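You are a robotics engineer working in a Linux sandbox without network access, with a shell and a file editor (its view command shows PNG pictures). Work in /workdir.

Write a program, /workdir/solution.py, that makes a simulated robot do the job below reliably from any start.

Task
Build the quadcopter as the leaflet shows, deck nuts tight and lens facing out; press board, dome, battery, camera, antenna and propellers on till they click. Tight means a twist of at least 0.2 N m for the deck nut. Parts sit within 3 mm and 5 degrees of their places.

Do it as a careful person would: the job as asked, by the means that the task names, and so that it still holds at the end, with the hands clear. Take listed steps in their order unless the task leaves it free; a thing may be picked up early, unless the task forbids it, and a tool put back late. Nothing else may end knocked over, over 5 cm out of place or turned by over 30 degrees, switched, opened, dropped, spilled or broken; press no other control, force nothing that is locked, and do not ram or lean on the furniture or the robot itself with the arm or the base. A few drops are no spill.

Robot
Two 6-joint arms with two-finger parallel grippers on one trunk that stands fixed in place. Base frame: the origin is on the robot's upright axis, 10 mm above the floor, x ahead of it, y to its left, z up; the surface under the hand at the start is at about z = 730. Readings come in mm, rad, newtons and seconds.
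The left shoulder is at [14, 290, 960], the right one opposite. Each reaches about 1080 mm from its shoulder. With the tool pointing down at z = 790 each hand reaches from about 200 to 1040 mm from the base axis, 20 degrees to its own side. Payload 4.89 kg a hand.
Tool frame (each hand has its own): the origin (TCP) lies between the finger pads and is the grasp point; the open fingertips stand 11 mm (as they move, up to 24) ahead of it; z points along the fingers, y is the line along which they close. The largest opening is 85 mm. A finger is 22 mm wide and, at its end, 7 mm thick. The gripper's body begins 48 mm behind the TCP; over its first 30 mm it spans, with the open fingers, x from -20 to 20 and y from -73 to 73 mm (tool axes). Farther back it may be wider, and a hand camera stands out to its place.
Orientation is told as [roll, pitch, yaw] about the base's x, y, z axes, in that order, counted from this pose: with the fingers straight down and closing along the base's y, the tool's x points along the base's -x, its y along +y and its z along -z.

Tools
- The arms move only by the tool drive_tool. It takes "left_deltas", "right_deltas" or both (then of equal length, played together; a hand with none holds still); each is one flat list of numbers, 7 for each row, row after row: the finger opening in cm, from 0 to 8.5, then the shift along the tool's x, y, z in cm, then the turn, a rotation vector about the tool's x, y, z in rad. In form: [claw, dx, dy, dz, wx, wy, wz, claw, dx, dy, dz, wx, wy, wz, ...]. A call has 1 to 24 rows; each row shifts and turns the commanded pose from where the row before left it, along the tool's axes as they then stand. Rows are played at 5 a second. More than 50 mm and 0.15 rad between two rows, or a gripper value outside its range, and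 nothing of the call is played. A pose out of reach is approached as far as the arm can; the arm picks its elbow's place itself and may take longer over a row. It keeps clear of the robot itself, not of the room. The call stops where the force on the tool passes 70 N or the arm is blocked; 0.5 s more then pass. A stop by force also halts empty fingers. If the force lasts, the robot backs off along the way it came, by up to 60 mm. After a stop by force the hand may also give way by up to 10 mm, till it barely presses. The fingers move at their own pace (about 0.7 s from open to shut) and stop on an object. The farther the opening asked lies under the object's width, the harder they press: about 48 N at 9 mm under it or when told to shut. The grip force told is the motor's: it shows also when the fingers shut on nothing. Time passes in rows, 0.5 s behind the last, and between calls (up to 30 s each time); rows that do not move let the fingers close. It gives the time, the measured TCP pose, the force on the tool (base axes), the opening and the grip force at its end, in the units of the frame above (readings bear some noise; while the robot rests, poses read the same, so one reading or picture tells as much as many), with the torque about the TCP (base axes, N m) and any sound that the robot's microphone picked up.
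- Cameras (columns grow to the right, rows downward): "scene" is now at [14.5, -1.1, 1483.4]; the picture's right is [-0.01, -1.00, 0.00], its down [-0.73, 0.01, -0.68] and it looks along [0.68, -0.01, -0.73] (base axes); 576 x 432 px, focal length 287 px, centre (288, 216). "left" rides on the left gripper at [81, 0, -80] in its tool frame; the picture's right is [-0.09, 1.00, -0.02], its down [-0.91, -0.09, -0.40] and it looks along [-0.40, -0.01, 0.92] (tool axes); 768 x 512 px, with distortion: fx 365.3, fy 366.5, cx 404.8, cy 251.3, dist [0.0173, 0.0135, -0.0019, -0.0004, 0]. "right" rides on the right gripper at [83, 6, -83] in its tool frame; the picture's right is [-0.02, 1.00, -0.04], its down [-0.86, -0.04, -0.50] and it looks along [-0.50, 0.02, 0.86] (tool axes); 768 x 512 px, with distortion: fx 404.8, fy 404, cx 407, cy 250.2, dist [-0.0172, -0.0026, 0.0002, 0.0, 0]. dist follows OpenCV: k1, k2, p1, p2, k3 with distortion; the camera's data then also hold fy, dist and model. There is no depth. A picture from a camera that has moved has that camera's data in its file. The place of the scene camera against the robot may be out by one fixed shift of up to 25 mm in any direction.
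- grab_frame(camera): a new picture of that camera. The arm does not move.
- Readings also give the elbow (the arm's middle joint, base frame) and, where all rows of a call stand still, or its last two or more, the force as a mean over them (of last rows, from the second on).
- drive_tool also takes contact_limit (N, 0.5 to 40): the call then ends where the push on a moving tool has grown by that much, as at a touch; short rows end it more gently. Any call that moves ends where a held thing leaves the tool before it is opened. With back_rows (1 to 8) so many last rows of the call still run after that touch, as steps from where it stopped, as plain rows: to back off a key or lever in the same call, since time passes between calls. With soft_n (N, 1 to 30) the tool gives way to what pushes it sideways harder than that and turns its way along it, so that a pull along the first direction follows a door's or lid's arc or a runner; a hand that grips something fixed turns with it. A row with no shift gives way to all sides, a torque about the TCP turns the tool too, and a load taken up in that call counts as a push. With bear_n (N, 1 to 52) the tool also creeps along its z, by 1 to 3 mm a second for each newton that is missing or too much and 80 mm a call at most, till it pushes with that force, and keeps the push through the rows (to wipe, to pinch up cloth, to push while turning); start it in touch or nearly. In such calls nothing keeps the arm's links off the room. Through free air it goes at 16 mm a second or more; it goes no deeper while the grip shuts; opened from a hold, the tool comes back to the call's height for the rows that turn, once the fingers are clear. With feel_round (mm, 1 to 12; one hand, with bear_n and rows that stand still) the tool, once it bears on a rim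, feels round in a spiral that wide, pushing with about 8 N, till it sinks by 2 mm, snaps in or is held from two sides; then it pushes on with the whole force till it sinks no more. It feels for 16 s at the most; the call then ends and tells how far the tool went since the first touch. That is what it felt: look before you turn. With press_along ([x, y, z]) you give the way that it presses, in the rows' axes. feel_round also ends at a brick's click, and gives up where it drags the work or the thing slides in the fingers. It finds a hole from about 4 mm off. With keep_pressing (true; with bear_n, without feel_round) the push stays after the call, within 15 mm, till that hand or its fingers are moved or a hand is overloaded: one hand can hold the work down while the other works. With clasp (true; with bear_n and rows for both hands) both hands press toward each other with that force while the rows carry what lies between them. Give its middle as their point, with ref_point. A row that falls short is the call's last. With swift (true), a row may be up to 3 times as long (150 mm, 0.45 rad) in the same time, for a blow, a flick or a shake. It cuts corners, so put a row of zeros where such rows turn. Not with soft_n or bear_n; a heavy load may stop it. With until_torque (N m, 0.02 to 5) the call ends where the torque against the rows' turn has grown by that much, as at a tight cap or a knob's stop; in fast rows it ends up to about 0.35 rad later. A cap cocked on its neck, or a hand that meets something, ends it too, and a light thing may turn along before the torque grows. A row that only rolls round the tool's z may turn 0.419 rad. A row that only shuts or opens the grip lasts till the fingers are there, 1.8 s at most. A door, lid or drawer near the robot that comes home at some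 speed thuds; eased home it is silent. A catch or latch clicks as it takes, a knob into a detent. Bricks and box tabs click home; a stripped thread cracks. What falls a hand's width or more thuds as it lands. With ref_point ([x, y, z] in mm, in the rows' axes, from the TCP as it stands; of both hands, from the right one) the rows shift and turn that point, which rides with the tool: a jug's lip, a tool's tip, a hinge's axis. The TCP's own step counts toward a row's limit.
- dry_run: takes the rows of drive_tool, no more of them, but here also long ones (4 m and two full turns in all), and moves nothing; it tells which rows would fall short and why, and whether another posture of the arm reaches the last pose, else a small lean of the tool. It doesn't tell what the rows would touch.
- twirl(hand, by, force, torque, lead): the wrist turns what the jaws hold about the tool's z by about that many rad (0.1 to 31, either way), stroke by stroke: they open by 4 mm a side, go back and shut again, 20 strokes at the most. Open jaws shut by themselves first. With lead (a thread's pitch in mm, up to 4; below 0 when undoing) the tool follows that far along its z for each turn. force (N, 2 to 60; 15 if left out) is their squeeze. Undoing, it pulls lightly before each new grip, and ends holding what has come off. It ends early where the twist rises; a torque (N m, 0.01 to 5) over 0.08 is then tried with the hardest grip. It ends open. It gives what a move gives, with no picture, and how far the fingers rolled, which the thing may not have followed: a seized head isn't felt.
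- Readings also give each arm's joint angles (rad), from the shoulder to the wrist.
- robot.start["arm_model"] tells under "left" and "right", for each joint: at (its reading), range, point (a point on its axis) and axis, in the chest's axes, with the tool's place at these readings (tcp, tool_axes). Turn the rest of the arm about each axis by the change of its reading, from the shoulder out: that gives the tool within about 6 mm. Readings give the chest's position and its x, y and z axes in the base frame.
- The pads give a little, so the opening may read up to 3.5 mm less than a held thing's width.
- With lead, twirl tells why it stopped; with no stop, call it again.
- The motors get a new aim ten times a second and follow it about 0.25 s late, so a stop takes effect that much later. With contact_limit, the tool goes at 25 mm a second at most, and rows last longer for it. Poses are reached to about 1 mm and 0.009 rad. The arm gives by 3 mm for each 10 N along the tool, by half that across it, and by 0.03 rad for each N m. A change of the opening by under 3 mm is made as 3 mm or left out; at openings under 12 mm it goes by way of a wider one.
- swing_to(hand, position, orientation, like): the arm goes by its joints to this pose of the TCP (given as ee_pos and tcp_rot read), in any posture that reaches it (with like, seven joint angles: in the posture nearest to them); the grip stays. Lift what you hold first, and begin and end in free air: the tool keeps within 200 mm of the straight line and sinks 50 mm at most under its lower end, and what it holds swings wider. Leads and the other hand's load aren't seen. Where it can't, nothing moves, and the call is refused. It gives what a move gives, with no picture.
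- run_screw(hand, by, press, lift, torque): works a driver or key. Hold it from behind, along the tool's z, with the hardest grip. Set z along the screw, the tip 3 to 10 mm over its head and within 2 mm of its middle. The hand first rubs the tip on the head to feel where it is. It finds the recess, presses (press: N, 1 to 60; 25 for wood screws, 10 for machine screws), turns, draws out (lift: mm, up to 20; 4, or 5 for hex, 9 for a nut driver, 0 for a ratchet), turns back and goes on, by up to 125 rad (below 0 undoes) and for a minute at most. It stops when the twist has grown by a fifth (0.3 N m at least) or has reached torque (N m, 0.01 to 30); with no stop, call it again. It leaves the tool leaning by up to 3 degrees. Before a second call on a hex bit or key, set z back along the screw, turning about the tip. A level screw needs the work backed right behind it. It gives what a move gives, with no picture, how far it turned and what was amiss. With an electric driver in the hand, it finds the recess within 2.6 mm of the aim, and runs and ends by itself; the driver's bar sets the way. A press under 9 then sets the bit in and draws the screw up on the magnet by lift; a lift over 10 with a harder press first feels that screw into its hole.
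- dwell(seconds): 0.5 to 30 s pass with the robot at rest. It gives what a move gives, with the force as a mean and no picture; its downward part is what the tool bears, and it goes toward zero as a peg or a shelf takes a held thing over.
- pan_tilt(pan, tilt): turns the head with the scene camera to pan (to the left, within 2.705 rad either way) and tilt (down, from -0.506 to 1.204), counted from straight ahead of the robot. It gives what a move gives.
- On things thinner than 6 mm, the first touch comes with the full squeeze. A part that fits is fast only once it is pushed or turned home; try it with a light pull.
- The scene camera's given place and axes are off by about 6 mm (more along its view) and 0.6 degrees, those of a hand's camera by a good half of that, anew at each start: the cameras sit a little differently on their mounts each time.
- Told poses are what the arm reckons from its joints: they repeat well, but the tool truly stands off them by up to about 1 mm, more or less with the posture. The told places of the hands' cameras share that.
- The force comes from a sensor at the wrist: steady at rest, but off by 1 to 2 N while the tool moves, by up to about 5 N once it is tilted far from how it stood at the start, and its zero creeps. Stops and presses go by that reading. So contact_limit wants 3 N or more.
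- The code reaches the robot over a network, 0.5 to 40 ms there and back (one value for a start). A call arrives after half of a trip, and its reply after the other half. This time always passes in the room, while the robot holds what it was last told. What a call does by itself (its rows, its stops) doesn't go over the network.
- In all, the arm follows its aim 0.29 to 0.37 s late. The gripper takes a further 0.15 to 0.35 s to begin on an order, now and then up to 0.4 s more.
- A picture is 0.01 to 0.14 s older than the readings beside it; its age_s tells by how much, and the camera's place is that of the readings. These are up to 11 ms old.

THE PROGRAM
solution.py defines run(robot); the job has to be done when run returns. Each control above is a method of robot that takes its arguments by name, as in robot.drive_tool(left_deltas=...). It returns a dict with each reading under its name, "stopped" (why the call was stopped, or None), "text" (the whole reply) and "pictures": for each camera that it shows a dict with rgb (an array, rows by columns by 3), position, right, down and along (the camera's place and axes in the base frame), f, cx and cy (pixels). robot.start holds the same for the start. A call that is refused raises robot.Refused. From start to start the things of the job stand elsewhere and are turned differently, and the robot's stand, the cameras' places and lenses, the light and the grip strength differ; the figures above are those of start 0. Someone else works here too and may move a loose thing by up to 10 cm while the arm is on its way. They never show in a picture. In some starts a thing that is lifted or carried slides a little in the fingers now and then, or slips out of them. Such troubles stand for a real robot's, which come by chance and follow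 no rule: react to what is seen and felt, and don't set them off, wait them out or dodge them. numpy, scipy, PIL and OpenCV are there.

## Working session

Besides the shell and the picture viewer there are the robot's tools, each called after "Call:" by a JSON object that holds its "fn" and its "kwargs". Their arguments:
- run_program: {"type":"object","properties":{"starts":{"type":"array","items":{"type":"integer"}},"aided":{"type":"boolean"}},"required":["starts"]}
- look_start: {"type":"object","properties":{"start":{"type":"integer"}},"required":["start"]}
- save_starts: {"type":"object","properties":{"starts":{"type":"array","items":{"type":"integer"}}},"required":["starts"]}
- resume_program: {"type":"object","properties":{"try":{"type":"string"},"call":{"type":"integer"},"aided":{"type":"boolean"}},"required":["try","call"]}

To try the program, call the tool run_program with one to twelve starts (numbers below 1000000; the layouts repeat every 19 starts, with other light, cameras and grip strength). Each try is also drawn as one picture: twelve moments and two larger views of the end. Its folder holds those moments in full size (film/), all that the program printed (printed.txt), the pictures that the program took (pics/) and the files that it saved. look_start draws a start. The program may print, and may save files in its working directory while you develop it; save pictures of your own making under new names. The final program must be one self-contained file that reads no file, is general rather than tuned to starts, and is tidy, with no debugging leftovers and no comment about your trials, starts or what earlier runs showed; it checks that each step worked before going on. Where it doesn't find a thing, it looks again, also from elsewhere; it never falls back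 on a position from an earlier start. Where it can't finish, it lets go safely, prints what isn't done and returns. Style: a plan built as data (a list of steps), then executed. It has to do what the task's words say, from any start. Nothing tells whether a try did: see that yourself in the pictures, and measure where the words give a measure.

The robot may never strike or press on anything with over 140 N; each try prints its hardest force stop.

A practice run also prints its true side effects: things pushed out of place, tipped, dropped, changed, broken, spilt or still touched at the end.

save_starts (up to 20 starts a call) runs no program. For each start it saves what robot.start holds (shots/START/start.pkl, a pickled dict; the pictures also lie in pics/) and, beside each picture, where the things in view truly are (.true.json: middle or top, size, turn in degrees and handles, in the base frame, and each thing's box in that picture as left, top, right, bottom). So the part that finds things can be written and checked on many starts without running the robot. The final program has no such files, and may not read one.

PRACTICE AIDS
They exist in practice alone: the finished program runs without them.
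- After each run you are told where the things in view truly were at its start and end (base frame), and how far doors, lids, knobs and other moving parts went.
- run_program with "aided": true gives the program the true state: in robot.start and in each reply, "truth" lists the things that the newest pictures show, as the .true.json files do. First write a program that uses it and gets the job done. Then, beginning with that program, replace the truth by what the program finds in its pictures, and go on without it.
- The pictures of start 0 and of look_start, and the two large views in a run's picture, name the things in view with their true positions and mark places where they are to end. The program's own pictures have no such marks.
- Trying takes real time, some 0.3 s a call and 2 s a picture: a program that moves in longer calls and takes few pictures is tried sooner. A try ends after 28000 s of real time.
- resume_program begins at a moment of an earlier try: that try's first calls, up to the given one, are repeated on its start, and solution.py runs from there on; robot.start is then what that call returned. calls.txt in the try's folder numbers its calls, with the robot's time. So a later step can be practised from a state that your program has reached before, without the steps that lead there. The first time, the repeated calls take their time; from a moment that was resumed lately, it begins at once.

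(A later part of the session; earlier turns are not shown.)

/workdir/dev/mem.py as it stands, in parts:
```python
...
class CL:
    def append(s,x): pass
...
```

View /tmp/sheet.png

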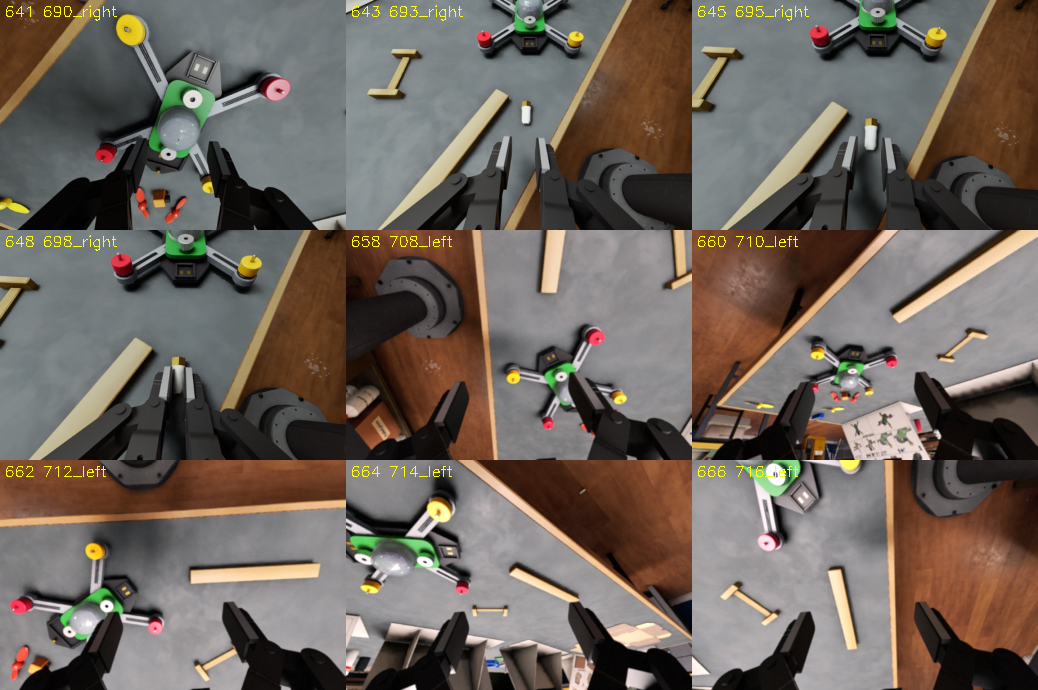

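```bash
cd /workdir && cat dev/endshots.py; python dev/endshots.py 062 /tmp/e.png 172:0,0,0 173:0,0,0 174:0,0,0 181:0,0,0 182:0,0,0; for s in 172 173 174 181 182; do echo == $s; cat runs/062_start$s/printed.txt; tail -1 runs/062_start$s/calls.txt; done
```

```text
import sys,glob,json,re,numpy as np,cv2
# usage: endshots.py RUN out  start:x,y,z ...
run,out=sys.argv[1:3]
rows=[]
for a in sys.argv[3:]:
    s,p=a.split(':'); p=np.array([float(v) for v in p.split(',')])
    fs=sorted([f for f in glob.glob(f'runs/{run}_start{s}/pics/*.png') if 'scene' not in f],key=lambda f:int(f.split('/')[-1].split('_')[0]))
    im=cv2.imread(fs[-1]); cv2.putText(im,s,(10,30),0,1,(0,255,255),2)
    rows.append(im)
while len(rows)%2: rows.append(rows[0]*0)
cv2.imwrite(out,np.vstack([np.hstack(rows[i:i+2]) for i in range(0,len(rows),2)]))
== 172
Setback: the left hand did not get where it was sent (it fell short)
911 1628.2 s drive_tool
== 173
Setback: the board has slipped out of the fingers
Setback: the deck plate has slipped out of the fingers
Setback: the fingers met something on their way to the deck plate
Setback: the fingers met something on their way to the deck plate
Setback: the fingers met something on their way to the deck plate
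Setback: the right hand did not get where it was sent (it fell short)
1158 2192.7 s drive_tool
== 174
Setback: the board is not where it was
861 1445.0 s drive_tool
== 181
Setback: the yellow propeller is not where it was
Setback: the yellow propeller is not well between the fingers
998 1697.9 s drive_tool
== 182
884 1542.4 s drive_tool
```

View /tmp/e.png

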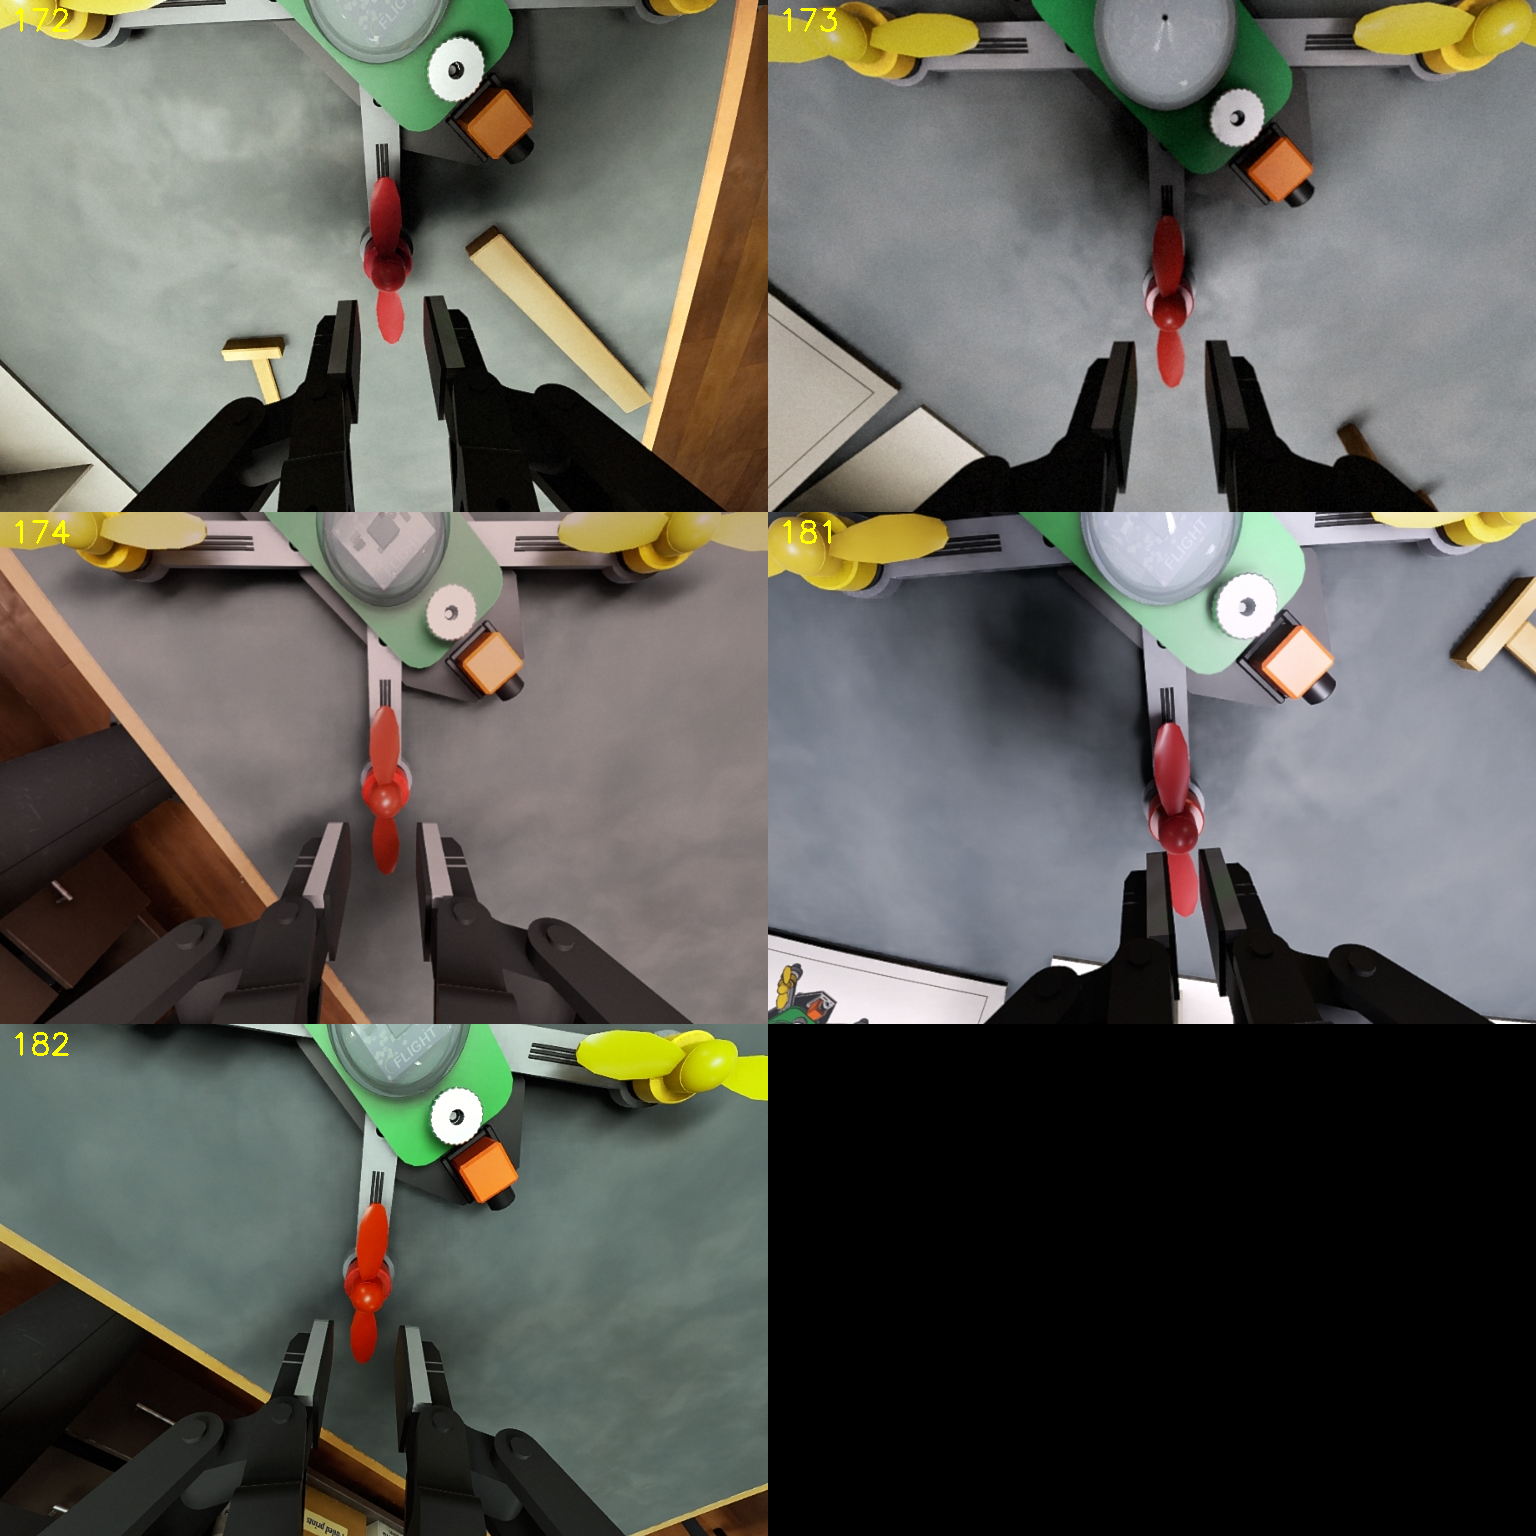

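```bash
cd /workdir && cmp solution.py solution_final_v2.py && echo same && cat dev/rear.py && for d in runs/061_* runs/062_*; do cmp -s $d/solution.py solution.py && echo "$d same: $(tr '\n' '|' < $d/printed.txt | cut -c1-260)"; done
```

```text
same
import sys,glob,json,numpy as np,cv2
# usage: rear.py RUN out start:x,y,z ... : crops of the last pictures that have the point in their upper part
run,out=sys.argv[1:3]
rows=[]
for a in sys.argv[3:]:
    s,p=a.split(':'); p=np.array([float(v) for v in p.split(',')])
    fs=sorted([f for f in glob.glob(f'runs/{run}_start{s}/pics/*.png') if 'scene' not in f],key=lambda f:-int(f.split('/')[-1].split('_')[0]))
    row=[]
    for f in fs:
        try: j=json.load(open(f[:-4]+'.json'))
        except Exception as e: continue
        d=p-np.array(j['position']); z=d@j['along']
        u=j['cx']+j['f']*(d@j['right'])/z; v=j['cy']+j['f']*(d@j['down'])/z
        if 0<z<260 and 60<u<700 and 50<v<290:
            im=cv2.copyMakeBorder(cv2.imread(f),150,150,150,150,0)[int(v):int(v)+300,int(u):int(u)+300].copy()
            cv2.putText(im,s+' '+f.split('/')[-1][:-4],(5,20),0,.6,(0,255,255),2); row.append(im)
            if len(row)==2: break
    while len(row)<2: row.append(np.zeros((300,300,3),np.uint8))
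    rows.append(np.hstack(row))
while len(rows)%2: rows.append(rows[0]*0)
cv2.imwrite(out,np.vstack([np.hstack(rows[i:i+2]) for i in range(0,len(rows),2)]))
runs/061_start171 same: Setback: the deck plate is not where it was|
runs/061_start178 same: 
runs/061_start180 same: 
runs/061_start185 same: Setback: the deck nut has slipped out of the fingers|
runs/061_start186 same: Setback: the yellow arm has slipped out of the fingers|Setback: the yellow arm is not well between the fingers|Setback: the yellow arm is not well between the fingers|
runs/061_start187 same: 
runs/062_start172 same: Setback: the left hand did not get where it was sent (it fell short)|
runs/062_start173 same: Setback: the board has slipped out of the fingers|Setback: the deck plate has slipped out of the fingers|Setback: the fingers met something on their way to the deck plate|Setback: the fingers met something on their way to the deck plate|Setback: the fingers me
runs/062_start174 same: Setback: the board is not where it was|
runs/062_start175 same: Setback: the antenna has slipped out of the fingers|Setback: no antenna is to be seen|Setback: no antenna is to be seen|Setback: no antenna is to be seen|Setback: no antenna is to be seen|Setback: no antenna is to be seen|Setback: no antenna is to be seen|Setb
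runs/062_start181 same: Setback: the yellow propeller is not where it was|Setback: the yellow propeller is not well between the fingers|
runs/062_start182 same: 
```

```bash
cd /workdir && ls runs/062_start172/film && cat > /tmp/rr.py <<'E'
import glob,cv2,numpy as np
rows=[]
for s in (172,173,174,181,182):
    fs=sorted([f for f in glob.glob(f'runs/062_start{s}/pics/*.png') if 'scene' not in f],key=lambda f:int(f.split('/')[-1].split('_')[0]))[-45:]
    sc=[]
    for f in fs:
        im=cv2.imread(f);h=cv2.cvtColor(cv2.GaussianBlur(im,(0,0),2),cv2.COLOR_BGR2HSV)
        m=((h[...,0]>100)&(h[...,0]<122)&(h[...,1]>140)&(h[...,2]>60)).astype(np.uint8)
        n,l,st,c=cv2.connectedComponentsWithStats(m)
        if n>1:
            k=1+st[1:,4].argmax()
            if st[k,1]>3: sc.append((f,st[k,4],c[k]))
    big=max(a for _,a,_ in sc)
    pick=[x for x in sc if x[1]>0.25*big]
    row=[]
    for f,a,c in (pick[-1],pick[len(pick)//2]):
        im=cv2.copyMakeBorder(cv2.imread(f),170,170,170,170,0)[int(c[1]):int(c[1])+340,int(c[0]):int(c[0])+340].copy()
        cv2.putText(im,f'{s} '+f.split('/')[-1][:-4],(5,20),0,.6,(0,255,255),2);row.append(im)
    rows.append(np.hstack(row))
rows.append(rows[0]*0)
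cv2.imwrite('/tmp/r.png',np.vstack([np.hstack(rows[i:i+2]) for i in range(0,6,2)]))
E
python /tmp/rr.py
```

```text
00_0s.png
01_48s.png
02_126s.png
03_204s.png
04_283s.png
05_394s.png
06_541s.png
07_747s.png
08_979s.png
09_1211s.png
10_1416s.png
11_1628s.png
```

View /tmp/r.png

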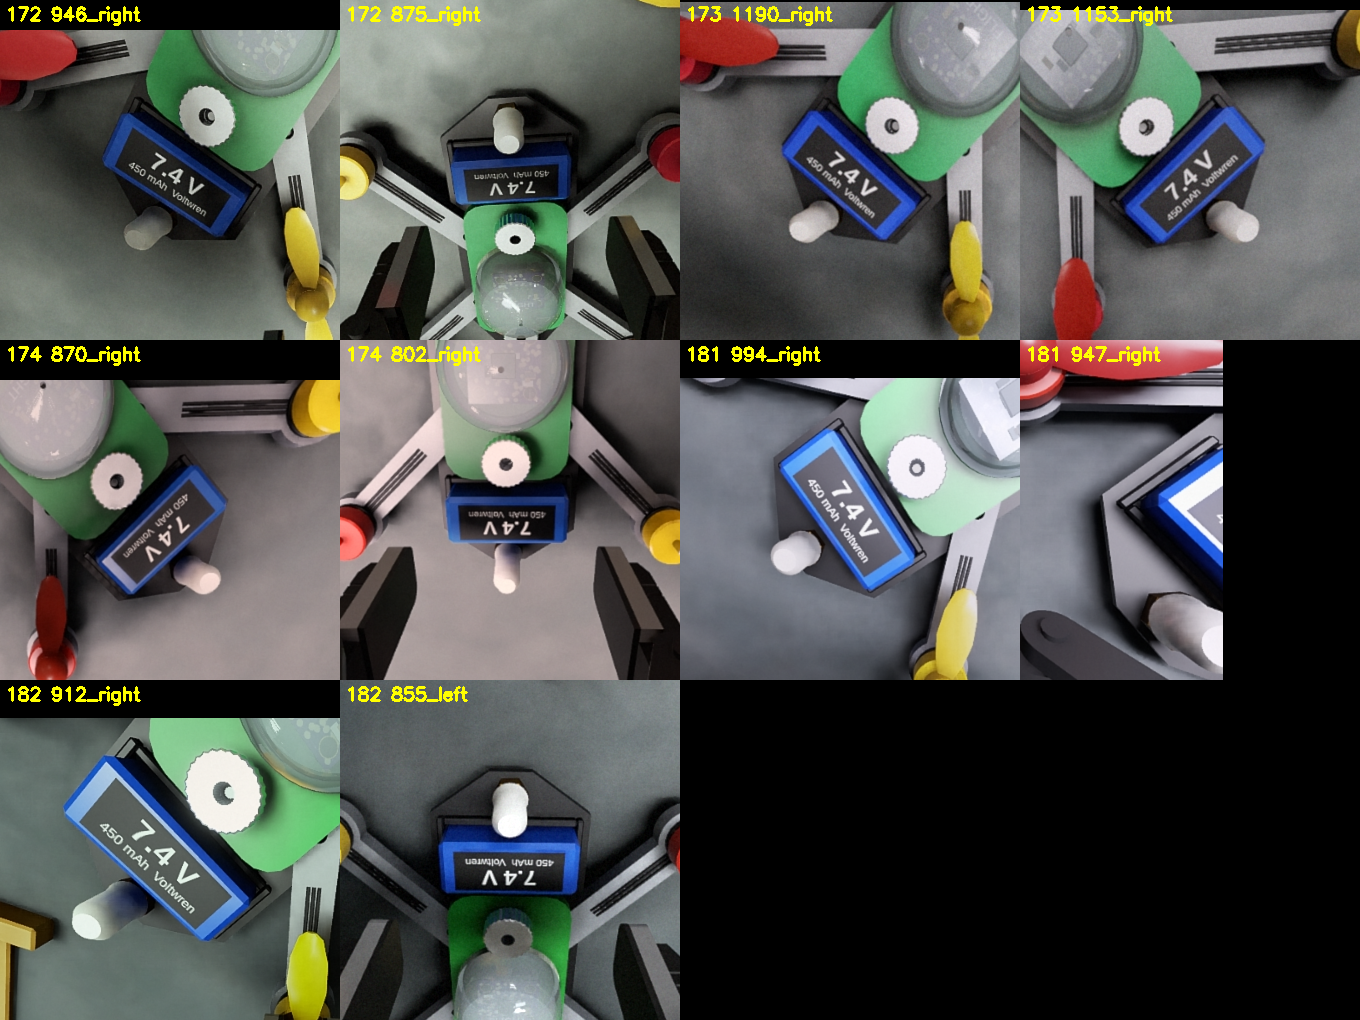

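```bash
cd /workdir && python -m py_compile solution.py && echo compiles; grep -nE "dbg|DBG|open\(|pickle|truth|imwrite|imread|TODO|np\.load" solution.py; grep -nE "^(import|from) " solution.py; grep -n "print(" solution.py; head -20 solution.py
```

```text
compiles
7:import itertools
8:from collections import Counter
9:from dataclasses import dataclass, replace
10:from functools import cache, lru_cache
12:import cv2
13:import numpy as np
14:from scipy.spatial import ConvexHull
15:from scipy.spatial.transform import Rotation
1892:def footprint(pose):
1919:        points = GRID[::4, ::4][painted(footprint(origin))[::4, ::4]] - origin[:2, 3]
1967:        self.site = painted(footprint(site))
2094:            self.site = painted(footprint(self.frame.pose))
2271:            print(f"The {seat.kind.name} sits on its seat and was pressed with full force, but no click was heard.")
2395:            print(f"Setback: {setback}")
2408:        print("Not done:", "; ".join(step.text for step in left()))
"""Build the quadcopter kit with two hands.

The parts are found by fitting their shapes to the edges in the hand cameras' pictures. The plan at the end of this
file lists the leaflet's steps. Each step checks its outcome by sight, touch or sound; after a setback the hands get
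clear, the table is looked over again, and the first step that is not done is tried afresh.
"""
import itertools
from collections import Counter
from dataclasses import dataclass, replace
from functools import cache, lru_cache

import cv2
import numpy as np
from scipy.spatial import ConvexHull
from scipy.spatial.transform import Rotation

# ----------------------------------------------------------------------------
# Poses: 4 x 4 matrices, in mm and rad
# ----------------------------------------------------------------------------
```

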